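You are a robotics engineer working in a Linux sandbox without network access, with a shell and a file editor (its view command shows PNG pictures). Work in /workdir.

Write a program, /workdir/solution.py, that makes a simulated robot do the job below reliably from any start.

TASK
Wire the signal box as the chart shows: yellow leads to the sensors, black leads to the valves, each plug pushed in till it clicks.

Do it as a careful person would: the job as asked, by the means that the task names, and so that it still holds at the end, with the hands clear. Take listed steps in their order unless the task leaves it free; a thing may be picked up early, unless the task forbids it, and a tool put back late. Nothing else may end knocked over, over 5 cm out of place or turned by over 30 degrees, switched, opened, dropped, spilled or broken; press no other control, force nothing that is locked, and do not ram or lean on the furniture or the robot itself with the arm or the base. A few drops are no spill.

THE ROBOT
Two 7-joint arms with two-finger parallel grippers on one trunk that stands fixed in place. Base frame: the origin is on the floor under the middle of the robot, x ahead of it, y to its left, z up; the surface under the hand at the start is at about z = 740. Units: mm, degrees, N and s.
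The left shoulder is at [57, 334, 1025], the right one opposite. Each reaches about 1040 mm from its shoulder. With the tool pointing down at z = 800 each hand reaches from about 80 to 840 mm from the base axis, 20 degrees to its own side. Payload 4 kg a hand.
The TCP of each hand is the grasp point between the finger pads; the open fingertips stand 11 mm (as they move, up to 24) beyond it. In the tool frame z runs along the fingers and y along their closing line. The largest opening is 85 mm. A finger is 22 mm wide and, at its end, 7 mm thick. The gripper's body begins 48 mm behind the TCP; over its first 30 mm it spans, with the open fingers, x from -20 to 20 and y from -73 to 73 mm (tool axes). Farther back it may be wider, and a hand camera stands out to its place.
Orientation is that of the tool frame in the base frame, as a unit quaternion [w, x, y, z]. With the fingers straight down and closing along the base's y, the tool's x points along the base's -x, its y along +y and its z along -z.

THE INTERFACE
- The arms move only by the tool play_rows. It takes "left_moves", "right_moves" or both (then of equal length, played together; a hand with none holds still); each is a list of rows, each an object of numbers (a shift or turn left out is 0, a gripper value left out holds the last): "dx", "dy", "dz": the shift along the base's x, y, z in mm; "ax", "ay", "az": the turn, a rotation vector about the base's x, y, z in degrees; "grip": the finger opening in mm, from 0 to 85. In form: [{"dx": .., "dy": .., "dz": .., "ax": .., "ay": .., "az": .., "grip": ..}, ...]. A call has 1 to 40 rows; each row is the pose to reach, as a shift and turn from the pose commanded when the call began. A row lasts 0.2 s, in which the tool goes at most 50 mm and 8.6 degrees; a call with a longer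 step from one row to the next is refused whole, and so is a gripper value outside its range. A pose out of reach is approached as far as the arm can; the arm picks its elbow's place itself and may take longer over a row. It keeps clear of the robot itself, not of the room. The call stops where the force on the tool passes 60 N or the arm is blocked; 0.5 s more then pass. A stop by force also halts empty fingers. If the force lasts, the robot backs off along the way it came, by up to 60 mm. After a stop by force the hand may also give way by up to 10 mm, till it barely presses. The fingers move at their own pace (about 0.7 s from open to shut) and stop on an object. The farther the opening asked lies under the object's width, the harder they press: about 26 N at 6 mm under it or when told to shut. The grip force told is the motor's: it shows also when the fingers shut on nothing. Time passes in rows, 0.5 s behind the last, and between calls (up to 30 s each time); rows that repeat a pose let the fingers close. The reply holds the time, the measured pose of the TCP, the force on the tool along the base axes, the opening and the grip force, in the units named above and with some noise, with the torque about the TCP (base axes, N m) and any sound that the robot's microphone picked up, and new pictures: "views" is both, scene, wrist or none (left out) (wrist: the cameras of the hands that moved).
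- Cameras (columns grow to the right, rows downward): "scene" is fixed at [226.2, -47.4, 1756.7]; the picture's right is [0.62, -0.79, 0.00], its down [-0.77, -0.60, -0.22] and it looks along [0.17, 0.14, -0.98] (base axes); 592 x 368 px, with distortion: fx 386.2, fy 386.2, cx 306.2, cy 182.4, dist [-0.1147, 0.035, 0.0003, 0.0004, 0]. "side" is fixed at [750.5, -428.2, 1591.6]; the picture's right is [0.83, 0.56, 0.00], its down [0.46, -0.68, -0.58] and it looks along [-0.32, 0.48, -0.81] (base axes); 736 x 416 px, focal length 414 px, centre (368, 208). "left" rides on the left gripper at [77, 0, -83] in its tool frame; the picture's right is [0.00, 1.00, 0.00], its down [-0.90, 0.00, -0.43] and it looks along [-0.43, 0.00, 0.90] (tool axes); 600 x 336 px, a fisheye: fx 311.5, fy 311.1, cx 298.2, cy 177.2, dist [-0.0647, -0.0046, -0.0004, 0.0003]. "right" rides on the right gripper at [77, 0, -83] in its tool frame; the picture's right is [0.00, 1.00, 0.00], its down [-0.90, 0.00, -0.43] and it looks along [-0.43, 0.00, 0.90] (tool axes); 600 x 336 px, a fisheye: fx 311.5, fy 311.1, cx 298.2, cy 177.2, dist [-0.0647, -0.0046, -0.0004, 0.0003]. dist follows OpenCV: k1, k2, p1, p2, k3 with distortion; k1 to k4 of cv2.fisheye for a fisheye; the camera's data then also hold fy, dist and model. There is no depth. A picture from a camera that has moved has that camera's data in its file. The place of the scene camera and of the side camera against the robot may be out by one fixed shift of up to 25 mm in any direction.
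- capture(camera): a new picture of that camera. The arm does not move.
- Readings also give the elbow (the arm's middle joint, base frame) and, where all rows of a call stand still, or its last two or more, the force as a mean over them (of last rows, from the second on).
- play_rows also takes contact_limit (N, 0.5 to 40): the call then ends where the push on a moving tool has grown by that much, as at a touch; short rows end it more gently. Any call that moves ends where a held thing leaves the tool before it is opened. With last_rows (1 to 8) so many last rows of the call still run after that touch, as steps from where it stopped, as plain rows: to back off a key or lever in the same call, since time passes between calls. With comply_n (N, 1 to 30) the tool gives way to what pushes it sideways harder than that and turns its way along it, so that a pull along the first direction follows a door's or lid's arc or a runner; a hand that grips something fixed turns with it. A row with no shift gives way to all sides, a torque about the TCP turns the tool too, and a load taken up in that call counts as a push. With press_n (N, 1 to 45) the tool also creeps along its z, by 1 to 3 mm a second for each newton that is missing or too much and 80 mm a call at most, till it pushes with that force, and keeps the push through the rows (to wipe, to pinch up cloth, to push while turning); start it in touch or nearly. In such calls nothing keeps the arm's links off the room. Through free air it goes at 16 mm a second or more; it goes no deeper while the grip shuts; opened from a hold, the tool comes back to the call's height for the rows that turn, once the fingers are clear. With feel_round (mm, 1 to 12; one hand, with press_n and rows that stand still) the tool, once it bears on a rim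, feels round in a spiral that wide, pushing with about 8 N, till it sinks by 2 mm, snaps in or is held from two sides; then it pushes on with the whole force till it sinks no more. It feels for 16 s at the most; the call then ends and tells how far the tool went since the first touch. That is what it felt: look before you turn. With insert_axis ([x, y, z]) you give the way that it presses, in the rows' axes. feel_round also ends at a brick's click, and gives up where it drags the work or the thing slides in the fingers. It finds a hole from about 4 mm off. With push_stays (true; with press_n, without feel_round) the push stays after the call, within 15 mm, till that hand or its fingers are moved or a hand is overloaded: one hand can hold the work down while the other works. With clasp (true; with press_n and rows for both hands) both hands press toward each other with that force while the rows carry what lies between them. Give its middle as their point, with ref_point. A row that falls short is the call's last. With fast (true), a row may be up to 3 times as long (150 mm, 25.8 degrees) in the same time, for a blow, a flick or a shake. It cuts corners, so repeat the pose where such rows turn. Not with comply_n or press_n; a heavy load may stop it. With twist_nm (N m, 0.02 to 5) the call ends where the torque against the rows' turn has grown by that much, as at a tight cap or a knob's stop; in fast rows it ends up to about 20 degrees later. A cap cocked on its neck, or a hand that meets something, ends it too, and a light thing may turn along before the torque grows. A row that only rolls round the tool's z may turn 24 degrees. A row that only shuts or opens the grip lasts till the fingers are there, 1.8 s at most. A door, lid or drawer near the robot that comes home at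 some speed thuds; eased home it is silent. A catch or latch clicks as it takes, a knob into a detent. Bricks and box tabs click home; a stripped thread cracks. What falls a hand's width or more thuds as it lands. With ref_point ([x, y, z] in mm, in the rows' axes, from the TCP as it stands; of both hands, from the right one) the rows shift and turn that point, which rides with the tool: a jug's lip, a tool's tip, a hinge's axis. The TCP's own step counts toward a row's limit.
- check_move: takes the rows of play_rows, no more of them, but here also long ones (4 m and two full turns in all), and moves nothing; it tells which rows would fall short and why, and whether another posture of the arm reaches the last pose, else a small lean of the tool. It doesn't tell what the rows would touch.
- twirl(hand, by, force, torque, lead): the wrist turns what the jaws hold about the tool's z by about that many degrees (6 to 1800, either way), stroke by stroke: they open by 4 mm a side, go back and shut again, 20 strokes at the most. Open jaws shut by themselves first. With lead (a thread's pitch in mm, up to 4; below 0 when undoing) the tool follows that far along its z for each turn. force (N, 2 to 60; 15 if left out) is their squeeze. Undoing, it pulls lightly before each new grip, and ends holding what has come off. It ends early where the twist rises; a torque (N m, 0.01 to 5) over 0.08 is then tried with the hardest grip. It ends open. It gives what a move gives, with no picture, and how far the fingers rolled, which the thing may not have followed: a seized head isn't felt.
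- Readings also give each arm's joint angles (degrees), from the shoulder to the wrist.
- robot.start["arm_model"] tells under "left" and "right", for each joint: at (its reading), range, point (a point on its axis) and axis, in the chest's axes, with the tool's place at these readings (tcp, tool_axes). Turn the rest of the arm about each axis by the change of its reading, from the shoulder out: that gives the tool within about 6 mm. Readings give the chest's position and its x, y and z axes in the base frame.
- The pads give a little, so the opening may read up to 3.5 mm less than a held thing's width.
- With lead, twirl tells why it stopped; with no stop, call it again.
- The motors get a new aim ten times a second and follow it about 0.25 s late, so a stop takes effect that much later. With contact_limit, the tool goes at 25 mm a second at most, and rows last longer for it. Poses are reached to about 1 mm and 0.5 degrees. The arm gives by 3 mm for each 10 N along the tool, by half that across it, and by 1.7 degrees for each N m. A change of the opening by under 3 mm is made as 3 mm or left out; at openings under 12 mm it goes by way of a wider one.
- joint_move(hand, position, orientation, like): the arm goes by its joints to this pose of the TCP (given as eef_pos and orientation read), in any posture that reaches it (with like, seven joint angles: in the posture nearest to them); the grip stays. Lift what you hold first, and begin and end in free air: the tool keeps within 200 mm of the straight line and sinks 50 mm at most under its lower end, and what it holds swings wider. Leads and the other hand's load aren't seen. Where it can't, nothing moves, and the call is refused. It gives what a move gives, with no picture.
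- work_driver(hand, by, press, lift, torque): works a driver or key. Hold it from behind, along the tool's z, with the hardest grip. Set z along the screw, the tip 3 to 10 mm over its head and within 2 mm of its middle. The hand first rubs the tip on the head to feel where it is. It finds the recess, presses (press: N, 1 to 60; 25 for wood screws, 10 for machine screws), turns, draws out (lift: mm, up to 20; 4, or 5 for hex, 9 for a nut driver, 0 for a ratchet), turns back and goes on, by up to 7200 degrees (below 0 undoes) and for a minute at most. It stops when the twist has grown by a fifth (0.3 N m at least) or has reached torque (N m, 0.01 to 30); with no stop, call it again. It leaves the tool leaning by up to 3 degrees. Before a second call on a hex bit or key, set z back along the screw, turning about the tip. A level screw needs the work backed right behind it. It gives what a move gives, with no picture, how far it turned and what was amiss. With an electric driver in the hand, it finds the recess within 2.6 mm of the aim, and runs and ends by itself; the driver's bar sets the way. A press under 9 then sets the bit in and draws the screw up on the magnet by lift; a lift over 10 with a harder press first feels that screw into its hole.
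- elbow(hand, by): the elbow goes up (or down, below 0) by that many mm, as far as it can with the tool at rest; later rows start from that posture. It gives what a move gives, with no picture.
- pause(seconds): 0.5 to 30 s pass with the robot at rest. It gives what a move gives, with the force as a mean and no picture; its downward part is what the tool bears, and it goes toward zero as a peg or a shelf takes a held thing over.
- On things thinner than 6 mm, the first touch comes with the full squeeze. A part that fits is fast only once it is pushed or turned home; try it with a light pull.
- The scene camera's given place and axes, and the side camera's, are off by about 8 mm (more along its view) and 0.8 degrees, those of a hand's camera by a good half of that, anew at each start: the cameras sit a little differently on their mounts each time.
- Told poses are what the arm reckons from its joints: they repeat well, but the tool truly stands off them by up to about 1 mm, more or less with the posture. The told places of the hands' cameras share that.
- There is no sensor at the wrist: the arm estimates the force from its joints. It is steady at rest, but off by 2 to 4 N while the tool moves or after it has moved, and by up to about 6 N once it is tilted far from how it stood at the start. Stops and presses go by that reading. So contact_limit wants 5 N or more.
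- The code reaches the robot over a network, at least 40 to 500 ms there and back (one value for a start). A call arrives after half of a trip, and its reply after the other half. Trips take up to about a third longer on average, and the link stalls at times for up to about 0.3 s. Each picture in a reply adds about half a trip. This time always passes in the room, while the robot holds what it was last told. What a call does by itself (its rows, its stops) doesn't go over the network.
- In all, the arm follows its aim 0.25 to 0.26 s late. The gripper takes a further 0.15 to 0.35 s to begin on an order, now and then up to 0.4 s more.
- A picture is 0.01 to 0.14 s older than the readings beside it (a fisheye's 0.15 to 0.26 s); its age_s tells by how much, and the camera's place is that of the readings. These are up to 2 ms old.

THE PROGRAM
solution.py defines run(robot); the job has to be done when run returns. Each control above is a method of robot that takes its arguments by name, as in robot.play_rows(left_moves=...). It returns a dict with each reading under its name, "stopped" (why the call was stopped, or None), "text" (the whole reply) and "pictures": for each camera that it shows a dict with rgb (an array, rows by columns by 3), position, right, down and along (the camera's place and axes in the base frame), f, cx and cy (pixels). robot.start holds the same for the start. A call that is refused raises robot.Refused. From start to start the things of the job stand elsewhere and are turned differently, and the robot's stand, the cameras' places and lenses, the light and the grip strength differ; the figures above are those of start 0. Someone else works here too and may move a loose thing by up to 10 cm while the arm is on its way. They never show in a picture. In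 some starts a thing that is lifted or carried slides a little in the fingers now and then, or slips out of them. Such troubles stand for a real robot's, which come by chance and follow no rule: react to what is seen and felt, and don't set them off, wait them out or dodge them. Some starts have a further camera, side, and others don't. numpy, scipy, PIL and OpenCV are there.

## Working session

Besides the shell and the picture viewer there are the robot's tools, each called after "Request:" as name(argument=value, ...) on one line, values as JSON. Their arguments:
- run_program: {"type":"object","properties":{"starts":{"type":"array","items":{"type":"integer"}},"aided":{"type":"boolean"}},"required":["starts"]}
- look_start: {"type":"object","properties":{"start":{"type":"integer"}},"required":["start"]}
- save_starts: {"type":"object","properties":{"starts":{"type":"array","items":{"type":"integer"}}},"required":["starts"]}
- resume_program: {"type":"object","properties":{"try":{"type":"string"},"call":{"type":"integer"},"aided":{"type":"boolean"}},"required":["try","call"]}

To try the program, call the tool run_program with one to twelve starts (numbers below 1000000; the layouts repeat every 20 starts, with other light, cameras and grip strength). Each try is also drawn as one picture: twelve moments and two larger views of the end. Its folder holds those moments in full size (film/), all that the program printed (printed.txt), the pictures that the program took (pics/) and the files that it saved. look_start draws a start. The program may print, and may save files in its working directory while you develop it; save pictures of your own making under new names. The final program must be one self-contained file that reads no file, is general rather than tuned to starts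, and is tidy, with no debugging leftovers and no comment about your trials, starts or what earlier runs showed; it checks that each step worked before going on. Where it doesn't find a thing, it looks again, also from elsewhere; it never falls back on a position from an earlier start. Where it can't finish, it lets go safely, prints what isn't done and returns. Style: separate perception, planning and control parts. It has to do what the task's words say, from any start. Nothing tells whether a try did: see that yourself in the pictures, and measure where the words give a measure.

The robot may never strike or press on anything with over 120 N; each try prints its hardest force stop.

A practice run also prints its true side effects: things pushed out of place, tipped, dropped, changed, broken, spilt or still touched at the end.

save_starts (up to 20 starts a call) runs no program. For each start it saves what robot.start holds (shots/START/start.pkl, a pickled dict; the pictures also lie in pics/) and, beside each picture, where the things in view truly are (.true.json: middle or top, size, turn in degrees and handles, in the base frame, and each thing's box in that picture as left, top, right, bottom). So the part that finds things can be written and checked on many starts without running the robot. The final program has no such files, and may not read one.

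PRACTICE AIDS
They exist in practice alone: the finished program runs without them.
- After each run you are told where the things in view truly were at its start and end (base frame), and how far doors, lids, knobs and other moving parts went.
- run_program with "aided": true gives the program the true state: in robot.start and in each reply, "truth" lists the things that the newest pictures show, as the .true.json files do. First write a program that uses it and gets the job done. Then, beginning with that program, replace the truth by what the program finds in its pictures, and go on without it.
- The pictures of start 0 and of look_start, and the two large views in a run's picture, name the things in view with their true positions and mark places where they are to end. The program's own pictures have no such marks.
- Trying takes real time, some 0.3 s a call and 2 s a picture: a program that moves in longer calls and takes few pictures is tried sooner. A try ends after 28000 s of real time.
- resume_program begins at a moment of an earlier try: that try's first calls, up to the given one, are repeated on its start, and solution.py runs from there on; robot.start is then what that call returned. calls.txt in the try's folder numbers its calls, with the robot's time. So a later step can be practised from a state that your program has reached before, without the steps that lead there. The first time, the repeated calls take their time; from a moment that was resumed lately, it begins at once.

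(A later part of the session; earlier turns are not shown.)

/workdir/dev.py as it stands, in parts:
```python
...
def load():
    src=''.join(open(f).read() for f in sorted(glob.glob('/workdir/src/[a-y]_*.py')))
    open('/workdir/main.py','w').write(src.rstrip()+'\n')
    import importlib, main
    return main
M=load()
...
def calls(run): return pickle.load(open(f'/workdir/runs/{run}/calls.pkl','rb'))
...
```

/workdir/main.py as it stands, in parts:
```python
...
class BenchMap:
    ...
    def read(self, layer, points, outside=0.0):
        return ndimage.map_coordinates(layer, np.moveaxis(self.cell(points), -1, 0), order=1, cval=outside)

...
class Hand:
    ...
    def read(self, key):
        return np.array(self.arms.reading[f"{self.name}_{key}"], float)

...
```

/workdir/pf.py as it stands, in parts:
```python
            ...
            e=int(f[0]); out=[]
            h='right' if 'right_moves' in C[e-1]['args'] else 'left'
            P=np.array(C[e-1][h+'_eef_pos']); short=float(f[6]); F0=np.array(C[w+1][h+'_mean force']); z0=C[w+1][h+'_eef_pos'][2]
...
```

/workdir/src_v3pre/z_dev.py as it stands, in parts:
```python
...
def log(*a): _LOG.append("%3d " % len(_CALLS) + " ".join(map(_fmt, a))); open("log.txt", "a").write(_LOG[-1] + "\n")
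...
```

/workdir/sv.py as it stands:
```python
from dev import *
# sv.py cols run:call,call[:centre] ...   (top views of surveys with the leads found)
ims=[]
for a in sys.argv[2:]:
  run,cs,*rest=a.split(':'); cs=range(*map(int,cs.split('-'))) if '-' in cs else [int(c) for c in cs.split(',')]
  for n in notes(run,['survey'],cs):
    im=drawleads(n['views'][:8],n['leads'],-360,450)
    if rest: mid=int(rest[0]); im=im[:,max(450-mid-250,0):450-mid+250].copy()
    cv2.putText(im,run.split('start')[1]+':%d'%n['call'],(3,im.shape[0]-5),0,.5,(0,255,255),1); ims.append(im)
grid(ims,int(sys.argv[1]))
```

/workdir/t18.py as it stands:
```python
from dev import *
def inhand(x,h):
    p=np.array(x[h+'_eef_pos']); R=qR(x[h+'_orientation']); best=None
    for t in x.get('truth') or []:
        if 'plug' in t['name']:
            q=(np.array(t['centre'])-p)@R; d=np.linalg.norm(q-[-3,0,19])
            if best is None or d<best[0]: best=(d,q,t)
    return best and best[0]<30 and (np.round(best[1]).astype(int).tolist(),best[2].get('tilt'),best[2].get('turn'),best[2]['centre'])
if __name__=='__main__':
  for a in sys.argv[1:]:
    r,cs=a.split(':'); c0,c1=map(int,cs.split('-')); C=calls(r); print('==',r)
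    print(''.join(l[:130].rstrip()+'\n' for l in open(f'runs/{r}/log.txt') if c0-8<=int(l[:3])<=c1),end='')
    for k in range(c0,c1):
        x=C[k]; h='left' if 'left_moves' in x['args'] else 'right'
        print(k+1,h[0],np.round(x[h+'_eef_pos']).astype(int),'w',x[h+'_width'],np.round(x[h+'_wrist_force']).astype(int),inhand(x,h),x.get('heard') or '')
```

```bash
cd /workdir && cat > t20.py <<'E'
from dev import *
from t18 import inhand
st=pickle.load(open('shots/0/start.pkl','rb')); print(st['arm_model']['left']['range'])
for r in sys.argv[1:]:
    C=calls(r); out=[]
    for h in M.HANDS:
        J=np.array([x[h+'_joint angles'] for x in C]); out.append('%s first %s c9 %s min %s max %s'%(h[0],J[0].round().astype(int),J[9].round().astype(int),J.min(0).round().astype(int),J.max(0).round().astype(int)))
    print(r[-2:],out[0]); 
    J=np.array([x['right_joint angles'] for x in C])
    if J[:,5].min()<0 or J[:,6].min()<0: print('  ',out[1])
    txt=[x['text'] for x in C if 'short' in x['text'] or 'reach' in x['text']]
    if txt: print('   ',len(txt),txt[0][:300])
for s in range(20):
    st=pickle.load(open(f'shots/{s}/start.pkl','rb')); print(s,np.round(st['left_joint angles']).astype(int),np.round(st['right_joint angles']).astype(int),np.round(st['left_eef_pos']).astype(int))
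E
python t20.py $(cd runs; ls -d 015_*)
```

```text
[[-175.0, 175.0], [-126.0, 126.0], [-175.0, 175.0], [2.0, 145.0], [-175.0, 175.0], [-117.0, 117.0], [-175.0, 175.0]]
22 l first [ -8  25 -36  82  15  77 152] c9 [ 48  49  60  89 125 -50  28] min [ -74   21  -98   39   15 -107  -12] max [ 72  73  78 113 160 105 166]
24 l first [  4  19 -31  87  10  77 144] c9 [ -4  48 -36  79  45  48 133] min [ -73   19 -109   27   10   -2   72] max [ 59  82  41 104  76 110 173]
    1 time: 404.4
left_eef_pos: [419.9, 480.2, 1080.4]
left_orientation: [0.001, 0.002, 1.0, 0.001]
left_wrist_force: [-0.3, 0.2, -0.6]
left_torque: [-0.02, 0.02, 0.12]
left_width: 84.8
left_grip_force: 0.1
left_joint angles: [-72.4, 41.7, -97.7, 86.5, 41.9, 97.7, 159.1]
left_elbow: [131.2, 595.9, 1343.0]
25 l first [-24  24 -46  78  17  85 159] c9 [ 28  29  42 115 134 -30  45] min [-74  15 -91  60  17 -95 -27] max [ 73  60  67 140 167  93 165]
26 l first [ -8  16 -22  84   6  81 166] c9 [ 33  51  56  83 124 -53  36] min [ -30   16  -50   41    6 -109  -27] max [ 55  71  80 114 160  81 168]
    3 time: 827.5
left_eef_pos: [420.2, 479.9, 1080.0]
left_orientation: [0.001, -0.003, 1.0, 0.0]
left_wrist_force: [0.7, -0.3, -1.2]
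left_torque: [-0.05, 0.11, -0.01]
left_width: 85.1
left_grip_force: 0.0
left_joint angles: [31.4, 21.1, 77.0, 89.6, 159.4, -85.6, 46.1]
left_elbow: [200.0, 257.1, 1414.9]

27 l first [ 11  21 -27  80   9  82 142] c9 [ 50  51  63  90 123 -51  27] min [ -74   19  -90   38    9 -107  -30] max [ 74  74  80 119 162 105 166]
28 l first [ -5  17 -39  87  11  80 146] c9 [  4  44 -19  79  28  42 146] min [ -73   17 -104   38   11   -3   60] max [ 57  77  39 105  76 110 176]
30 l first [  6  17 -28  78   8  87 146] c9 [ 48  49  60  89 126 -50  28] min [ -74   17  -91   40    8 -108  -91] max [ 79  77  82 114 161 103 166]
31 l first [-17  23 -40  88  15  74 155] c9 [ 32  35  42 104 138 -34  33] min [-41  15 -56  54  15 -94 -29] max [ 61  62  68 129 167  74 157]
32 l first [-34  27 -84  86  27  91 131] c9 [-20  35 -47 110  57  38 118] min [-74  24 -96  48  23  24  38] max [ 35  69 -31 134 116 101 166]
33 l first [  30   20   75   90  -19   85 -135] c9 [-14  57 -50  89  64  49 121] min [ -74   20 -110   36  -19   37 -135] max [ 30  86  75 122 124 117 176]
    4 time: 623.1
left_eef_pos: [684.6, 61.1, 858.7]
left_orientation: [0.04, 0.393, 0.918, -0.03]
left_wrist_force: [-2.1, -1.4, -0.5]
left_torque: [0.17, -0.15, 0.15]
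left_width: 85.2
left_grip_force: 0.0
left_joint angles: [2.8, 82.5, -101.8, 47.5, 91.6, 98.1, 175.4]
left_elbow: [477.1, 323.0, 1085.9]

34 l first [ -1  30 -36  74  17  82 146] c9 [ 42  53  58  78 127 -54  21] min [ -19   18  -45   36   17 -105  -53] max [ 62  72  78 104 162  82 159]
35 l first [-30  36 -73  86  35  84 136] c9 [-16  52 -50  78  56  53 134] min [ -74   35 -104   39   35   34   60] max [ 18  77 -26 106 109 112 175]
    4 time: 633.7
left_eef_pos: [420.7, 481.0, 1080.5]
left_orientation: [0.0, 0.0, 1.0, 0.0]
left_wrist_force: [0.5, -2.4, -0.1]
left_torque: [0.34, -0.04, 0.0]
left_width: 85.1
left_grip_force: 0.1
left_joint angles: [-73.3, 36.8, -91.2, 86.2, 36.8, 93.7, 164.6]
left_elbow: [120.1, 570.1, 1366.0]
right_
0 [-36  23 -80  84  22  91 137] [-29  30 -67  80  28  88 143] [ 407  213 1117]
1 [-37  22 -62  85  20  84 155] [ -3  21 -42  85  14  80 140] [ 459  291 1076]
2 [ 13  20 -26  74   8  87 143] [-20  18 -58  84  15  86 143] [ 446  110 1098]
3 [  9  23 -31  83  12  77 139] [-27  19 -64  90  17  82 142] [ 448  106 1037]
4 [ -7  28 -38  82  17  76 149] [-38  32 -76  88  32  84 141] [ 507  197 1018]
5 [  31   26   56   80  -21   86 -156] [  5  33 -34  70  18  82 142] [ 513  360 1066]
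6 [ -5  17 -39  86  11  80 145] [-25  33 -65  84  30  82 140] [ 430  163 1068]
7 [  8  16 -24  84   6  81 148] [-41  35 -85  82  35  94 139] [ 436  148 1073]
8 [-17  23 -61  85  20  83 135] [-36  34 -81  81  34  92 139] [ 431  160 1069]
9 [ 16  25 -25  81  10  77 139] [-44  31 -81  84  30  91 144] [ 453   80 1029]
10 [ -8  30 -43  79  20  79 145] [-36  30 -73  85  29  86 144] [ 512  182 1026]
11 [ -9  17 -24  88   7  76 164] [-16  31 -54  79  24  83 143] [ 473  268 1044]
12 [-14  24 -60  82  20  86 135] [-31  21 -74  83  21  91 139] [ 435  150 1084]
13 [ -9  15 -21  86   5  80 168] [  8  20 -30  76  10  87 142] [ 465  280 1067]
14 [ -5  16 -40  83  10  84 146] [-46  29 -82  83  29  92 146] [ 429  165 1091]
15 [ -8  25 -36  82  15  77 152] [-24  31 -64  80  28  86 142] [ 501  210 1028]
16 [ 10  20 -28  80  10  82 142] [-44  33 -84  85  33  91 141] [ 446  115 1067]
17 [  0  20 -38  85  12  79 142] [ -7  20 -44  86  14  80 142] [ 438  140 1054]
18 [  9  18 -26  80   8  83 145] [-39  32 -76  88  31  84 142] [ 440  132 1080]
19 [-10  19 -48  86  14  81 142] [ -7  18 -44  82  13  85 143] [ 429  165 1067]
```

```bash
cd /workdir && cat > t21.py <<'E'
from dev import *
from t18 import inhand
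import re
for r in sys.argv[1:]:
    C=calls(r)
    for k,x in enumerate(C):
        extra=[l for l in x['text'].splitlines() if not re.match(r'(left_|right_|time|chest|heard|truth|truly)',l) and l.strip()]
        extra=[l for l in extra if 'picture' not in l and 'stopped in row' not in l]
        if extra: print(r[-2:],k+1,len(x['args'].get('left_moves',[])),len(x['args'].get('right_moves',[])),x['args'].get('views'),' / '.join(extra)[:170])
    E=np.array([x[h+'_elbow'] for x in C for h in M.HANDS]); print(r[-2:],'elbow min z',E[:,2].min(),'max force',max(np.linalg.norm(x[h+'_wrist_force']) for x in C for h in M.HANDS).round())
    # slides in the hand between the grip and the first push
    L=open(f'runs/{r}/log.txt').read().splitlines()
    for i,l in enumerate(L):
        w=l.split()
        if len(w)>1 and w[1]=='width' and 12<float(w[2])<13.5:
            c=int(w[0]); h='left' if 'left_moves' in C[c]['args'] else 'right'
            a=[inhand(C[k],h) for k in range(c-1,c+3)]
            if a[0] and (not a[3] or np.abs(np.subtract(a[0][0],a[3][0])).max()>1): print('   slide',c,[q and q[:2] for q in a],[C[k][h+'_width'] for k in range(c-1,c+3)])
E
python t21.py $(cd runs; ls -d 015_*) | cut -c1-220
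```

```text
22 1 0 9 None right joints allow a turn about the tool's z of: [360.0, -30.0]
22 2 9 0 wrist left joints allow a turn about the tool's z of: [70.0, -360.0]
22 3 8 0 wrist left joints allow a turn about the tool's z of: [40.0, -360.0]
22 4 9 0 wrist left joints allow a turn about the tool's z of: [70.0, -340.0]
22 5 10 0 wrist left joints allow a turn about the tool's z of: [170.0, -360.0]
22 6 8 0 wrist left joints allow a turn about the tool's z of: [170.0, -220.0]
22 7 8 0 wrist left joints allow a turn about the tool's z of: [190.0, -200.0]
22 8 8 0 wrist left joints allow a turn about the tool's z of: [190.0, -190.0]
22 9 6 0 wrist left joints allow a turn about the tool's z of: [200.0, -180.0]
22 10 7 0 wrist left joints allow a turn about the tool's z of: [180.0, -210.0]
22 11 13 0 None left joints allow a turn about the tool's z of: [140.0, -260.0]
22 12 0 12 wrist right joints allow a turn about the tool's z of: [360.0, -60.0]
22 13 0 8 wrist right joints allow a turn about the tool's z of: [360.0, -30.0]
22 14 0 9 wrist right joints allow a turn about the tool's z of: [360.0, -80.0]
22 15 0 10 wrist right joints allow a turn about the tool's z of: [280.0, -190.0]
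22 16 0 8 wrist right joints allow a turn about the tool's z of: [360.0, -50.0]
22 17 0 9 wrist right joints allow a turn about the tool's z of: [360.0, -60.0]
22 18 0 8 wrist right joints allow a turn about the tool's z of: [360.0, -60.0]
22 19 0 6 wrist right joints allow a turn about the tool's z of: [360.0, -60.0]
22 20 0 7 wrist right joints allow a turn about the tool's z of: [360.0, -50.0]
22 21 0 10 wrist right joints allow a turn about the tool's z of: [360.0, -80.0]
22 22 11 11 wrist left joints allow a turn about the tool's z of: [180.0, -200.0] / right joints allow a turn about the tool's z of: [350.0, -40.0]
22 23 7 7 wrist left joints allow a turn about the tool's z of: [200.0, -170.0] / right joints allow a turn about the tool's z of: [360.0, -30.0]
22 24 8 8 wrist left joints allow a turn about the tool's z of: [180.0, -220.0] / right joints allow a turn about the tool's z of: [360.0, -80.0]
22 25 7 7 wrist left joints allow a turn about the tool's z of: [200.0, -180.0] / right joints allow a turn about the tool's z of: [360.0, -50.0]
22 26 0 7 None right joints allow a turn about the tool's z of: [360.0, -30.0]
22 27 8 0 wrist left joints allow a turn about the tool's z of: [200.0, -200.0]
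22 28 5 0 wrist left joints allow a turn about the tool's z of: [200.0, -180.0]
22 29 5 0 wrist left joints allow a turn about the tool's z of: [210.0, -180.0]
22 30 7 0 None left joints allow a turn about the tool's z of: [200.0, -190.0]
22 31 2 0 None left joints allow a turn about the tool's z of: [200.0, -190.0]
22 32 22 0 None left joints allow a turn about the tool's z of: [200.0, -190.0]
22 33 7 0 None left joints allow a turn about the tool's z of: [200.0, -190.0]
22 34 5 0 None left joints allow a turn about the tool's z of: [200.0, -190.0]
22 35 19 0 None left joints allow a turn about the tool's z of: [200.0, -170.0]
22 36 6 0 None left joints allow a turn about the tool's z of: [200.0, -170.0]
22 37 6 0 None left joints allow a turn about the tool's z of: [200.0, -170.0]
22 38 5 0 None left joints allow a turn about the tool's z of: [200.0, -160.0]
22 39 3 0 None left joints allow a turn about the tool's z of: [200.0, -160.0]
22 40 3 0 None left joints allow a turn about the tool's z of: [200.0, -170.0]
22 41 6 0 None left joints allow a turn about the tool's z of: [200.0, -170.0]
22 42 3 0 None left joints allow a turn about the tool's z of: [200.0, -160.0]
22 43 7 0 None left joints allow a turn about the tool's z of: [200.0, -160.0]
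22 44 18 0 None left joints allow a turn about the tool's z of: [140.0, -260.0]
22 46 12 12 wrist left joints allow a turn about the tool's z of: [40.0, -360.0] / right joints allow a turn about the tool's z of: [350.0, -50.0]
22 47 7 7 wrist left joints allow a turn about the tool's z of: [50.0, -330.0] / right joints allow a turn about the tool's z of: [360.0, -30.0]
22 48 8 8 wrist left joints allow a turn about the tool's z of: [70.0, -360.0] / right joints allow a turn about the tool's z of: [360.0, -80.0]
22 49 7 7 wrist left joints allow a turn about the tool's z of: [80.0, -360.0] / right joints allow a turn about the tool's z of: [360.0, -50.0]
22 50 0 7 None right joints allow a turn about the tool's z of: [360.0, -30.0]
22 51 11 0 wrist left joints allow a turn about the tool's z of: [120.0, -330.0]
22 52 5 0 wrist left joints allow a turn about the tool's z of: [100.0, -320.0]
22 53 5 0 wrist left joints allow a turn about the tool's z of: [100.0, -310.0]
22 54 7 0 None left joints allow a turn about the tool's z of: [110.0, -320.0]
22 55 2 0 None left joints allow a turn about the tool's z of: [110.0, -330.0]
22 56 22 0 None left joints allow a turn about the tool's z of: [110.0, -330.0]
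22 57 7 0 None left joints allow a turn about the tool's z of: [110.0, -330.0]
22 58 5 0 None left joints allow a turn about the tool's z of: [110.0, -330.0]
22 59 15 0 None left joints allow a turn about the tool's z of: [40.0, -360.0]
22 60 6 0 None left joints allow a turn about the tool's z of: [40.0, -360.0]
22 61 6 0 None left joints allow a turn about the tool's z of: [40.0, -360.0]
22 62 5 0 None left joints allow a turn about the tool's z of: [40.0, -360.0]
22 63 3 0 None left joints allow a turn about the tool's z of: [40.0, -360.0]
22 64 3 0 None left joints allow a turn about the tool's z of: [40.0, -360.0]
22 65 6 0 None left joints allow a turn about the tool's z of: [40.0, -360.0]
22 66 3 0 None left joints allow a turn about the tool's z of: [40.0, -360.0]
22 67 7 0 None left joints allow a turn about the tool's z of: [40.0, -360.0]
22 68 12 12 wrist left joints allow a turn about the tool's z of: [40.0, -360.0] / right joints allow a turn about the tool's z of: [350.0, -40.0]
22 69 7 7 wrist left joints allow a turn about the tool's z of: [50.0, -330.0] / right joints allow a turn about the tool's z of: [360.0, -30.0]
22 70 8 8 wrist left joints allow a turn about the tool's z of: [70.0, -360.0] / right joints allow a turn about the tool's z of: [360.0, -80.0]
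22 71 7 7 wrist left joints allow a turn about the tool's z of: [80.0, -360.0] / right joints allow a turn about the tool's z of: [360.0, -50.0]
22 72 0 7 None right joints allow a turn about the tool's z of: [360.0, -30.0]
22 73 9 0 wrist left joints allow a turn about the tool's z of: [100.0, -340.0]
22 74 5 0 wrist left joints allow a turn about the tool's z of: [80.0, -310.0]
22 75 5 0 wrist left joints allow a turn about the tool's z of: [90.0, -310.0]
22 76 7 0 None left joints allow a turn about the tool's z of: [90.0, -320.0]
22 77 3 0 None left joints allow a turn about the tool's z of: [90.0, -330.0]
22 78 22 0 None left joints allow a turn about the tool's z of: [90.0, -330.0]
22 79 7 0 None left joints allow a turn about the tool's z of: [90.0, -330.0]
22 80 5 0 None left joints allow a turn about the tool's z of: [90.0, -330.0]
22 81 14 0 None left joints allow a turn about the tool's z of: [40.0, -360.0]
22 82 6 0 None left joints allow a turn about the tool's z of: [40.0, -360.0]
22 83 6 0 None left joints allow a turn about the tool's z of: [40.0, -360.0]
22 84 5 0 None left joints allow a turn about the tool's z of: [40.0, -360.0]
22 85 4 0 None left joints allow a turn about the tool's z of: [40.0, -360.0]
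22 86 4 0 None left joints allow a turn about the tool's z of: [40.0, -360.0]
22 87 6 0 None left joints allow a turn about the tool's z of: [40.0, -360.0]
22 88 3 0 None left joints allow a turn about the tool's z of: [40.0, -360.0]
22 89 7 0 None left joints allow a turn about the tool's z of: [40.0, -360.0]
22 90 12 12 wrist left joints allow a turn about the tool's z of: [40.0, -360.0] / right joints allow a turn about the tool's z of: [350.0, -50.0]
22 91 7 7 wrist left joints allow a turn about the tool's z of: [40.0, -330.0] / right joints allow a turn about the tool's z of: [360.0, -30.0]
22 92 15 0 None left joints allow a turn about the tool's z of: [30.0, -360.0]
22 93 0 14 wrist right joints allow a turn about the tool's z of: [300.0, -70.0]
22 94 0 4 wrist right joints allow a turn about the tool's z of: [310.0, -60.0]
22 95 0 4 wrist right joints allow a turn about the tool's z of: [330.0, -70.0]
22 96 0 7 None right joints allow a turn about the tool's z of: [320.0, -70.0]
22 97 0 3 None right joints allow a turn about the tool's z of: [320.0, -70.0]
22 98 0 22 None right joints allow a turn about the tool's z of: [320.0, -80.0]
22 99 0 7 None right joints allow a turn about the tool's z of: [320.0, -80.0]
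22 100 0 5 None right joints allow a turn about the tool's z of: [320.0, -80.0]
22 101 0 10 None right joints allow a turn about the tool's z of: [350.0, -60.0]
22 102 0 6 None right joints allow a turn about the tool's z of: [350.0, -60.0]
22 103 0 6 None right joints allow a turn about the tool's z of: [340.0, -60.0]
22 104 0 4 None right joints allow a turn about the tool's z of: [340.0, -60.0]
22 105 0 4 None right joints allow a turn about the tool's z of: [340.0, -60.0]
22 106 0 3 None right joints allow a turn about the tool's z of: [340.0, -60.0]
22 107 0 3 None right joints allow a turn about the tool's z of: [340.0, -60.0]
22 108 0 4 None right joints allow a turn about the tool's z of: [340.0, -60.0]
22 109 0 4 None right joints allow a turn about the tool's z of: [340.0, -60.0]
22 110 0 3 None right joints allow a turn about the tool's z of: [340.0, -60.0]
22 111 0 5 None right joints allow a turn about the tool's z of: [340.0, -60.0]
22 112 0 5 None right joints allow a turn about the tool's z of: [340.0, -60.0]
22 113 0 4 None right joints allow a turn about the tool's z of: [340.0, -60.0]
22 114 0 6 None right joints allow a turn about the tool's z of: [340.0, -60.0]
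22 115 0 15 None right joints allow a turn about the tool's z of: [350.0, -60.0]
22 116 0 6 None right joints allow a turn about the tool's z of: [350.0, -60.0]
22 117 0 6 None right joints allow a turn about the tool's z of: [340.0, -60.0]
22 118 0 5 None right joints allow a turn about the tool's z of: [340.0, -60.0]
22 119 0 3 None right joints allow a turn about the tool's z of: [340.0, -60.0]
22 120 0 3 None right joints allow a turn about the tool's z of: [340.0, -60.0]
22 121 0 3 None right joints allow a turn about the tool's z of: [340.0, -60.0]
22 122 0 3 None right joints allow a turn about the tool's z of: [340.0, -60.0]
22 123 0 4 None right joints allow a turn about the tool's z of: [340.0, -60.0]
22 124 0 3 None right joints allow a turn about the tool's z of: [340.0, -60.0]
22 125 0 3 None right joints allow a turn about the tool's z of: [340.0, -60.0]
22 126 0 4 None right joints allow a turn about the tool's z of: [340.0, -60.0]
22 127 0 3 None right joints allow a turn about the tool's z of: [340.0, -60.0]
22 128 0 5 None right joints allow a turn about the tool's z of: [340.0, -60.0]
22 129 0 3 None right joints allow a turn about the tool's z of: [340.0, -60.0]
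22 130 0 3 None right joints allow a turn about the tool's z of: [340.0, -60.0]
22 131 0 18 None right joints allow a turn about the tool's z of: [350.0, -60.0]
22 132 0 5 None right joints allow a turn about the tool's z of: [350.0, -60.0]
22 133 0 6 None right joints allow a turn about the tool's z of: [340.0, -60.0]
22 134 0 5 None right joints allow a turn about the tool's z of: [340.0, -60.0]
22 135 0 5 None right joints allow a turn about the tool's z of: [340.0, -60.0]
22 136 0 4 None right joints allow a turn about the tool's z of: [340.0, -60.0]
22 137 0 4 None right joints allow a turn about the tool's z of: [340.0, -60.0]
22 138 0 4 None right joints allow a turn about the tool's z of: [340.0, -60.0]
22 139 0 18 None right joints allow a turn about the tool's z of: [350.0, -60.0]
22 140 0 6 None right joints allow a turn about the tool's z of: [350.0, -60.0]
22 141 0 6 None right joints allow a turn about the tool's z of: [340.0, -60.0]
22 142 0 5 None right joints allow a turn about the tool's z of: [340.0, -60.0]
22 143 0 5 None right joints allow a turn about the tool's z of: [340.0, -60.0]
22 144 0 5 None right joints allow a turn about the tool's z of: [340.0, -60.0]
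22 145 0 4 None right joints allow a turn about the tool's z of: [340.0, -60.0]
22 146 0 3 None right joints allow a turn about the tool's z of: [340.0, -60.0]
22 147 0 18 None right joints allow a turn about the tool's z of: [350.0, -60.0]
22 148 0 6 None right joints allow a turn about the tool's z of: [350.0, -60.0]
22 149 0 6 None right joints allow a turn about the tool's z of: [340.0, -60.0]
22 150 0 5 None right joints allow a turn about the tool's z of: [340.0, -60.0]
22 151 0 5 None right joints allow a turn about the tool's z of: [340.0, -60.0]
22 152 0 5 None right joints allow a turn about the tool's z of: [340.0, -60.0]
22 153 0 18 None right joints allow a turn about the tool's z of: [350.0, -60.0]
22 154 0 11 None right joints allow a turn about the tool's z of: [320.0, -80.0]
22 155 0 3 None right joints allow a turn about the tool's z of: [320.0, -80.0]
22 156 0 6 None right joints allow a turn about the tool's z of: [320.0, -80.0]
22 157 0 3 None right joints allow a turn about the tool's z of: [320.0, -80.0]
22 158 0 10 None right joints allow a turn about the tool's z of: [320.0, -70.0]
22 159 13 13 wrist left joints allow a turn about the tool's z of: [40.0, -360.0] / right joints allow a turn about the tool's z of: [360.0, -50.0]
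22 160 7 7 wrist left joints allow a turn about the tool's z of: [50.0, -350.0] / right joints allow a turn about the tool's z of: [360.0, -30.0]
22 161 8 8 wrist left joints allow a turn about the tool's z of: [40.0, -360.0] / right joints allow a turn about the tool's z of: [350.0, -50.0]
22 162 7 7 wrist left joints allow a turn about the tool's z of: [50.0, -340.0] / right joints allow a turn about the tool's z of: [360.0, -30.0]
22 163 0 9 None right joints allow a turn about the tool's z of: [360.0, -30.0]
22 164 6 0 wrist left joints allow a turn about the tool's z of: [40.0, -360.0]
22 165 4 0 wrist left joints allow a turn about the tool's z of: [30.0, -340.0]
22 166 4 0 wrist left joints allow a turn about the tool's z of: [50.0, -340.0]
22 167 6 0 wrist left joints allow a turn about the tool's z of: [40.0, -340.0]
22 168 4 0 wrist left joints allow a turn about the tool's z of: [30.0, -340.0]
22 169 9 0 None left joints allow a turn about the tool's z of: [30.0, -360.0]
22 170 3 0 None left joints allow a turn about the tool's z of: [30.0, -360.0]
22 171 22 0 None left joints allow a turn about the tool's z of: [30.0, -360.0]
22 172 7 0 None left joints allow a turn about the tool's z of: [30.0, -360.0]
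22 173 11 0 None left joints allow a turn about the tool's z of: [40.0, -360.0]
22 174 6 0 None left joints allow a turn about the tool's z of: [40.0, -360.0]
22 175 3 0 None left joints allow a turn about the tool's z of: [40.0, -360.0]
< truncated lines 175-4888 >
... tool's z of: [30.0, -360.0]
35 228 0 9 wrist right joints allow a turn about the tool's z of: [360.0, -70.0]
35 229 0 5 wrist right joints allow a turn about the tool's z of: [360.0, -50.0]
35 230 0 5 wrist right joints allow a turn about the tool's z of: [360.0, -60.0]
35 231 0 7 None right joints allow a turn about the tool's z of: [360.0, -70.0]
35 232 0 3 None right joints allow a turn about the tool's z of: [360.0, -70.0]
35 233 0 22 None right joints allow a turn about the tool's z of: [360.0, -70.0]
35 234 0 7 None right joints allow a turn about the tool's z of: [360.0, -70.0]
35 235 0 5 None right joints allow a turn about the tool's z of: [360.0, -70.0]
35 236 0 16 None right joints allow a turn about the tool's z of: [360.0, -40.0]
35 237 0 6 None right joints allow a turn about the tool's z of: [360.0, -40.0]
35 238 0 7 None right joints allow a turn about the tool's z of: [360.0, -40.0]
35 239 0 5 None right joints allow a turn about the tool's z of: [360.0, -30.0]
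35 240 0 4 None right joints allow a turn about the tool's z of: [360.0, -30.0]
35 241 0 3 None right joints allow a turn about the tool's z of: [360.0, -30.0]
35 242 0 6 None right joints allow a turn about the tool's z of: [360.0, -30.0]
35 243 0 3 None right joints allow a turn about the tool's z of: [360.0, -30.0]
35 244 0 7 None right joints allow a turn about the tool's z of: [350.0, -30.0]
35 245 10 10 wrist left joints allow a turn about the tool's z of: [30.0, -360.0] / right joints allow a turn about the tool's z of: [330.0, -40.0]
35 246 7 7 wrist left joints allow a turn about the tool's z of: [40.0, -330.0] / right joints allow a turn about the tool's z of: [350.0, -30.0]
35 247 14 0 None left joints allow a turn about the tool's z of: [30.0, -360.0]
35 248 0 10 wrist right joints allow a turn about the tool's z of: [360.0, -20.0]
35 249 0 4 wrist right joints allow a turn about the tool's z of: [350.0, 0.0]
35 250 0 4 wrist right joints allow a turn about the tool's z of: [350.0, 0.0]
35 251 0 7 None right joints allow a turn about the tool's z of: [340.0, -10.0]
35 252 0 2 None right joints allow a turn about the tool's z of: [340.0, -10.0]
35 253 0 22 None right joints allow a turn about the tool's z of: [330.0, -10.0]
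35 254 0 7 None right joints allow a turn about the tool's z of: [330.0, -10.0]
35 255 0 5 None right joints allow a turn about the tool's z of: [330.0, -10.0]
35 256 0 14 None right joints allow a turn about the tool's z of: [300.0, -50.0]
35 257 0 6 None right joints allow a turn about the tool's z of: [300.0, -40.0]
35 258 0 7 None right joints allow a turn about the tool's z of: [300.0, -40.0]
35 259 0 5 None right joints allow a turn about the tool's z of: [300.0, -40.0]
35 260 0 3 None right joints allow a turn about the tool's z of: [300.0, -40.0]
35 261 0 3 None right joints allow a turn about the tool's z of: [300.0, -40.0]
35 262 0 6 None right joints allow a turn about the tool's z of: [300.0, -40.0]
35 263 0 3 None right joints allow a turn about the tool's z of: [300.0, -40.0]
35 264 0 7 None right joints allow a turn about the tool's z of: [310.0, -40.0]
35 265 10 10 wrist left joints allow a turn about the tool's z of: [30.0, -360.0] / right joints allow a turn about the tool's z of: [320.0, -40.0]
35 266 7 7 wrist left joints allow a turn about the tool's z of: [40.0, -330.0] / right joints allow a turn about the tool's z of: [350.0, -30.0]
35 267 14 0 None left joints allow a turn about the tool's z of: [30.0, -360.0]
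35 268 0 6 wrist right joints allow a turn about the tool's z of: [360.0, -40.0]
35 269 0 4 wrist right joints allow a turn about the tool's z of: [340.0, -20.0]
35 270 0 4 wrist right joints allow a turn about the tool's z of: [360.0, -40.0]
35 271 0 7 None right joints allow a turn about the tool's z of: [360.0, -40.0]
35 272 0 2 None right joints allow a turn about the tool's z of: [360.0, -40.0]
35 273 0 22 None right joints allow a turn about the tool's z of: [360.0, -40.0]
35 274 0 7 None right joints allow a turn about the tool's z of: [360.0, -40.0]
35 275 0 5 None right joints allow a turn about the tool's z of: [360.0, -40.0]
35 276 0 22 None right joints allow a turn about the tool's z of: [350.0, -50.0]
35 277 0 6 None right joints allow a turn about the tool's z of: [350.0, -40.0]
35 278 0 7 None right joints allow a turn about the tool's z of: [350.0, -40.0]
35 279 0 5 None right joints allow a turn about the tool's z of: [320.0, -40.0]
35 280 0 4 None right joints allow a turn about the tool's z of: [320.0, -40.0]
35 281 0 3 None right joints allow a turn about the tool's z of: [320.0, -40.0]
35 282 0 6 None right joints allow a turn about the tool's z of: [320.0, -40.0]
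35 283 0 3 None right joints allow a turn about the tool's z of: [320.0, -40.0]
35 284 0 7 None right joints allow a turn about the tool's z of: [320.0, -40.0]
35 285 10 10 wrist left joints allow a turn about the tool's z of: [30.0, -350.0] / right joints allow a turn about the tool's z of: [330.0, -40.0]
35 286 7 7 wrist left joints allow a turn about the tool's z of: [40.0, -330.0] / right joints allow a turn about the tool's z of: [350.0, -30.0]
35 287 14 0 None left joints allow a turn about the tool's z of: [30.0, -360.0]
35 288 0 10 wrist right joints allow a turn about the tool's z of: [330.0, -80.0]
35 289 0 5 wrist right joints allow a turn about the tool's z of: [310.0, -60.0]
35 290 0 5 wrist right joints allow a turn about the tool's z of: [350.0, -90.0]
35 291 0 7 None right joints allow a turn about the tool's z of: [330.0, -80.0]
35 292 0 2 None right joints allow a turn about the tool's z of: [330.0, -80.0]
35 293 0 22 None right joints allow a turn about the tool's z of: [340.0, -80.0]
35 294 0 7 None right joints allow a turn about the tool's z of: [340.0, -80.0]
35 295 0 5 None right joints allow a turn about the tool's z of: [340.0, -90.0]
35 296 0 15 None right joints allow a turn about the tool's z of: [360.0, -30.0]
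35 297 0 6 None right joints allow a turn about the tool's z of: [360.0, -30.0]
35 298 0 7 None right joints allow a turn about the tool's z of: [360.0, -30.0]
35 299 0 5 None right joints allow a turn about the tool's z of: [360.0, -20.0]
35 300 0 3 None right joints allow a turn about the tool's z of: [360.0, -20.0]
35 301 0 3 None right joints allow a turn about the tool's z of: [360.0, -20.0]
35 302 0 6 None right joints allow a turn about the tool's z of: [360.0, -20.0]
35 303 0 3 None right joints allow a turn about the tool's z of: [360.0, -20.0]
35 304 0 7 None right joints allow a turn about the tool's z of: [360.0, -20.0]
35 305 10 10 wrist left joints allow a turn about the tool's z of: [30.0, -350.0] / right joints allow a turn about the tool's z of: [330.0, -40.0]
35 306 7 7 wrist left joints allow a turn about the tool's z of: [40.0, -330.0] / right joints allow a turn about the tool's z of: [350.0, -30.0]
35 307 0 10 None right joints allow a turn about the tool's z of: [360.0, -30.0]
35 308 14 0 None left joints allow a turn about the tool's z of: [30.0, -360.0]
35 309 0 18 wrist right joints allow a turn about the tool's z of: [250.0, -110.0]
35 310 0 5 wrist right joints allow a turn about the tool's z of: [270.0, -100.0]
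35 311 0 5 wrist right joints allow a turn about the tool's z of: [290.0, -120.0]
35 312 0 7 wrist right joints allow a turn about the tool's z of: [280.0, -120.0]
35 313 0 4 wrist right joints allow a turn about the tool's z of: [270.0, -100.0]
35 314 0 9 None right joints allow a turn about the tool's z of: [260.0, -100.0]
35 315 0 3 None right joints allow a turn about the tool's z of: [280.0, -110.0]
35 316 0 22 None right joints allow a turn about the tool's z of: [280.0, -110.0]
35 317 0 7 None right joints allow a turn about the tool's z of: [280.0, -110.0]
35 318 0 11 None right joints allow a turn about the tool's z of: [280.0, -80.0]
35 319 0 6 None right joints allow a turn about the tool's z of: [280.0, -80.0]
35 320 0 3 None right joints allow a turn about the tool's z of: [280.0, -80.0]
35 321 0 11 None right joints allow a turn about the tool's z of: [280.0, -80.0]
35 322 10 10 wrist left joints allow a turn about the tool's z of: [30.0, -350.0] / right joints allow a turn about the tool's z of: [330.0, -40.0]
35 323 7 7 wrist left joints allow a turn about the tool's z of: [40.0, -330.0] / right joints allow a turn about the tool's z of: [350.0, -30.0]
35 324 13 0 None left joints allow a turn about the tool's z of: [30.0, -360.0]
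35 325 0 11 wrist right joints allow a turn about the tool's z of: [270.0, -90.0]
35 326 0 5 wrist right joints allow a turn about the tool's z of: [290.0, -80.0]
35 327 0 5 wrist right joints allow a turn about the tool's z of: [310.0, -100.0]
35 328 0 7 wrist right joints allow a turn about the tool's z of: [290.0, -90.0]
35 329 0 4 wrist right joints allow a turn about the tool's z of: [290.0, -90.0]
35 330 0 13 None right joints allow a turn about the tool's z of: [270.0, -100.0]
35 331 0 3 None right joints allow a turn about the tool's z of: [280.0, -100.0]
35 332 0 22 None right joints allow a turn about the tool's z of: [290.0, -100.0]
35 333 0 7 None right joints allow a turn about the tool's z of: [290.0, -100.0]
35 334 0 11 None right joints allow a turn about the tool's z of: [300.0, -100.0]
35 335 0 6 None right joints allow a turn about the tool's z of: [300.0, -100.0]
35 336 0 3 None right joints allow a turn about the tool's z of: [300.0, -100.0]
35 337 0 11 None right joints allow a turn about the tool's z of: [280.0, -100.0]
35 338 11 11 wrist left joints allow a turn about the tool's z of: [30.0, -350.0] / right joints allow a turn about the tool's z of: [330.0, -40.0]
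35 339 7 7 wrist left joints allow a turn about the tool's z of: [40.0, -330.0] / right joints allow a turn about the tool's z of: [360.0, -20.0]
35 340 0 10 None right joints allow a turn about the tool's z of: [360.0, -30.0]
35 341 9 0 wrist left joints allow a turn about the tool's z of: [10.0, -360.0]
35 342 4 0 wrist left joints allow a turn about the tool's z of: [0.0, -360.0]
35 343 4 0 wrist left joints allow a turn about the tool's z of: [20.0, -360.0]
35 344 7 0 wrist left joints allow a turn about the tool's z of: [10.0, -360.0]
35 345 4 0 wrist left joints allow a turn about the tool's z of: [0.0, -360.0]
35 346 9 0 None left joints allow a turn about the tool's z of: [10.0, -360.0]
35 347 2 0 None left joints allow a turn about the tool's z of: [10.0, -360.0]
35 348 22 0 None left joints allow a turn about the tool's z of: [10.0, -360.0]
35 349 7 0 None left joints allow a turn about the tool's z of: [10.0, -360.0]
35 350 11 0 None left joints allow a turn about the tool's z of: [30.0, -360.0]
35 351 6 0 None left joints allow a turn about the tool's z of: [30.0, -360.0]
35 352 3 0 None left joints allow a turn about the tool's z of: [30.0, -360.0]
35 353 11 0 None left joints allow a turn about the tool's z of: [30.0, -360.0]
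35 354 13 13 wrist left joints allow a turn about the tool's z of: [30.0, -350.0] / right joints allow a turn about the tool's z of: [330.0, -40.0]
35 355 7 7 wrist left joints allow a turn about the tool's z of: [40.0, -330.0] / right joints allow a turn about the tool's z of: [360.0, -30.0]
35 356 0 10 None right joints allow a turn about the tool's z of: [360.0, -30.0]
35 357 8 0 wrist left joints allow a turn about the tool's z of: [20.0, -360.0]
35 358 5 0 wrist left joints allow a turn about the tool's z of: [10.0, -360.0]
35 359 4 0 wrist left joints allow a turn about the tool's z of: [30.0, -360.0]
35 360 7 0 None left joints allow a turn about the tool's z of: [20.0, -360.0]
35 361 2 0 None left joints allow a turn about the tool's z of: [20.0, -360.0]
35 362 22 0 None left joints allow a turn about the tool's z of: [20.0, -360.0]
35 363 7 0 None left joints allow a turn about the tool's z of: [20.0, -360.0]
35 364 5 0 None left joints allow a turn about the tool's z of: [20.0, -360.0]
35 365 22 0 None left joints allow a turn about the tool's z of: [30.0, -360.0]
35 366 6 0 None left joints allow a turn about the tool's z of: [30.0, -360.0]
35 367 6 0 None left joints allow a turn about the tool's z of: [30.0, -360.0]
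35 368 5 0 None left joints allow a turn about the tool's z of: [30.0, -360.0]
35 369 3 0 None left joints allow a turn about the tool's z of: [30.0, -360.0]
35 370 6 0 None left joints allow a turn about the tool's z of: [30.0, -360.0]
35 371 3 0 None left joints allow a turn about the tool's z of: [30.0, -360.0]
35 372 7 0 None left joints allow a turn about the tool's z of: [30.0, -360.0]
35 373 13 13 wrist left joints allow a turn about the tool's z of: [30.0, -350.0] / right joints allow a turn about the tool's z of: [340.0, -40.0]
35 374 7 7 wrist left joints allow a turn about the tool's z of: [40.0, -330.0] / right joints allow a turn about the tool's z of: [360.0, -30.0]
35 375 14 0 None left joints allow a turn about the tool's z of: [30.0, -360.0]
35 376 0 12 wrist right joints allow a turn about the tool's z of: [260.0, -110.0]
35 377 0 5 wrist right joints allow a turn about the tool's z of: [290.0, -110.0]
35 378 0 5 wrist right joints allow a turn about the tool's z of: [300.0, -130.0]
35 379 0 7 None right joints allow a turn about the tool's z of: [280.0, -120.0]
35 380 0 2 None right joints allow a turn about the tool's z of: [290.0, -120.0]
35 381 0 22 None right joints allow a turn about the tool's z of: [290.0, -120.0]
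35 382 0 7 None right joints allow a turn about the tool's z of: [290.0, -120.0]
35 383 0 5 None right joints allow a turn about the tool's z of: [290.0, -130.0]
35 384 0 16 None right joints allow a turn about the tool's z of: [350.0, -50.0]
35 385 0 6 None right joints allow a turn about the tool's z of: [340.0, -50.0]
35 386 0 7 None right joints allow a turn about the tool's z of: [340.0, -40.0]
35 387 0 5 None right joints allow a turn about the tool's z of: [340.0, -40.0]
35 388 0 3 None right joints allow a turn about the tool's z of: [330.0, -40.0]
35 389 0 3 None right joints allow a turn about the tool's z of: [340.0, -40.0]
35 390 0 6 None right joints allow a turn about the tool's z of: [340.0, -40.0]
35 391 0 3 None right joints allow a turn about the tool's z of: [330.0, -40.0]
35 392 0 7 None right joints allow a turn about the tool's z of: [330.0, -40.0]
35 393 13 13 wrist left joints allow a turn about the tool's z of: [30.0, -360.0] / right joints allow a turn about the tool's z of: [330.0, -40.0]
35 394 7 7 wrist left joints allow a turn about the tool's z of: [40.0, -320.0] / right joints allow a turn about the tool's z of: [360.0, -30.0]
35 395 16 0 None left joints allow a turn about the tool's z of: [30.0, -360.0]
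35 396 0 13 None right joints allow a turn about the tool's z of: [360.0, -30.0]
35 elbow min z 1044.9 max force 19.0
   slide 97 [([-4, 1, 22], 90), ([-5, 0, 22], 90), ([-4, -1, 22], 90), ([-4, -1, 22], 90)] [12.8, 12.8, 12.8, 12.8]
```

```bash
cd /workdir && sed -i "s/if 'picture' not in l/if 'allow a turn' not in l and 'picture' not in l/" t21.py && python t21.py $(cd runs; ls -d 015_*) > tmp/o.txt; wc -l tmp/o.txt; head -c 5000 tmp/o.txt | cut -c1-200
```

```text
26 tmp/o.txt
22 elbow min z 1150.0 max force 24.0
24 137 0 5 wrist right hand out of reach, approached as far as the arm can: row 3 (row 3: joint 7 at its end (1 is at the shoulder); short by 8.0 mm and 2.0 degrees)
24 elbow min z 1034.1 max force 26.0
25 elbow min z 1173.9 max force 20.0
26 254 0 4 wrist right hand out of reach, approached as far as the arm can: row 2 (row 2: joint 7 at its end (1 is at the shoulder); short by 8.0 mm and 2.0 degrees)
26 255 0 4 wrist right hand out of reach, approached as far as the arm can: row 2 (row 2: joint 7 at its end (1 is at the shoulder); short by 16.0 mm and 3.0 degrees)
26 256 0 7 wrist right hand out of reach, approached as far as the arm can: row 1 (row 1: joint 7 at its end (1 is at the shoulder); short by 15.0 mm and 5.0 degrees)
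26 elbow min z 1068.1 max force 18.0
27 elbow min z 1149.9 max force 24.0
   slide 259 [([-3, -1, 19], 91), ([-4, -1, 19], 91), ([-5, -1, 18], 91), ([-5, 0, 19], 91)] [12.9, 12.9, 12.9, 12.9]
28 elbow min z 1093.1 max force 19.0
30 elbow min z 1115.9 max force 26.0
31 elbow min z 1165.0 max force 18.0
32 elbow min z 1181.0 max force 24.0
33 207 11 0 wrist left hand out of reach, approached as far as the arm can: row 9 (row 9: joint 7 at its end (1 is at the shoulder); short by 34.0 mm and 6.0 degrees)
33 208 4 0 wrist left hand out of reach, approached as far as the arm can: row 1 (row 1: joint 7 at its end (1 is at the shoulder); short by 20.0 mm and 3.0 degrees)
33 210 7 0 wrist left hand out of reach, approached as far as the arm can: row 5 (row 5: joint 6, 7 at its end (1 is at the shoulder); short by 6.0 mm and 2.0 degrees)
33 211 4 0 wrist left hand out of reach, approached as far as the arm can: row 1 (row 1: joint 6, 7 at its end (1 is at the shoulder); short by 30.0 mm and 1.0 degrees)
33 elbow min z 1059.0 max force 23.0
34 elbow min z 1061.0 max force 18.0
35 211 0 4 wrist right hand out of reach, approached as far as the arm can: row 2 (row 2: joint 7 at its end (1 is at the shoulder); short by 29.0 mm and 7.0 degrees)
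35 212 0 5 wrist right hand out of reach, approached as far as the arm can: row 1 (row 1: joint 7 at its end (1 is at the shoulder); short by 26.0 mm and 2.0 degrees)
35 213 0 6 wrist right hand out of reach, approached as far as the arm can: row 1 (row 1: joint 7 at its end (1 is at the shoulder); short by 27.0 mm and 6.0 degrees)
35 214 0 6 wrist right hand out of reach, approached as far as the arm can: row 2 (row 2: joint 7 at its end (1 is at the shoulder); short by 22.0 mm and 7.0 degrees)
35 elbow min z 1044.9 max force 19.0
   slide 97 [([-4, 1, 22], 90), ([-5, 0, 22], 90), ([-4, -1, 22], 90), ([-4, -1, 22], 90)] [12.8, 12.8, 12.8, 12.8]
```

```bash
cd /workdir && python sv.py 3 015_start34:294:-150 015_start35:65,89,208,223:-150 015_start24:134,155,175,200:-200; grep -E "survey|STEP|TROUBLE|SEATED|TUG" runs/015_start34/log.txt | awk '$1>=290 && $1<=320' | cut -c1-100;  grep -E "survey|STEP|TROUBLE|SEATED|TUG|gaps" runs/015_start24/log.txt | awk '$1>=130 && $1<=250' | cut -c1-100
```

```text
292 SEATED 8
294 survey 4 [] [7.8, 5.2]
295 STEP black [-135.0 -320.0] -53.95 to 13 right 0.37
312 SEATED 13
314 survey 4 [] [7.1]
315 STEP black [-23.0 -86.0] 30.05 to 10 right 6.21
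130 SEATED 12
134 survey 8 [] [7.5, 7.6, 5.9, 8.4, 14.3]
135 STEP black [-100.0 -47.0] 48.19 to 10 right 0.62
151 SEATED 10
155 survey 8 [] [7.3, 7.6, 7.9, 8.0]
156 STEP black [-134.0 -244.0] -11.81 to 9 right 0.79
164 TUG right 13.68 1.98 [-141.3 -15.7] [-273.7 -227.1] to [-297.4 -208.7]
176 survey 8 [] [7.6, 7.4, 7.9, 7.3]
177 STEP black [-162.0 -240.0] -29.81 to 9 right 0.79
208 SEATED 9
210 gaps {1: -1, 7: -1, 2: -1, 4: 0, 9: -1, 10: 1, 12: None}
212 survey 4 [] [7.7, 7.7, 6.2, 7.5, 7.6]
213 STEP black [-37.0 -196.0] -17.81 to 12 right 0.42
229 SEATED 12
231 survey 4 [] [8.0, 7.6, 7.0, 7.1]
232 STEP black [-122.0 -284.0] -47.81 to 11 right 0.52
249 SEATED 11
```

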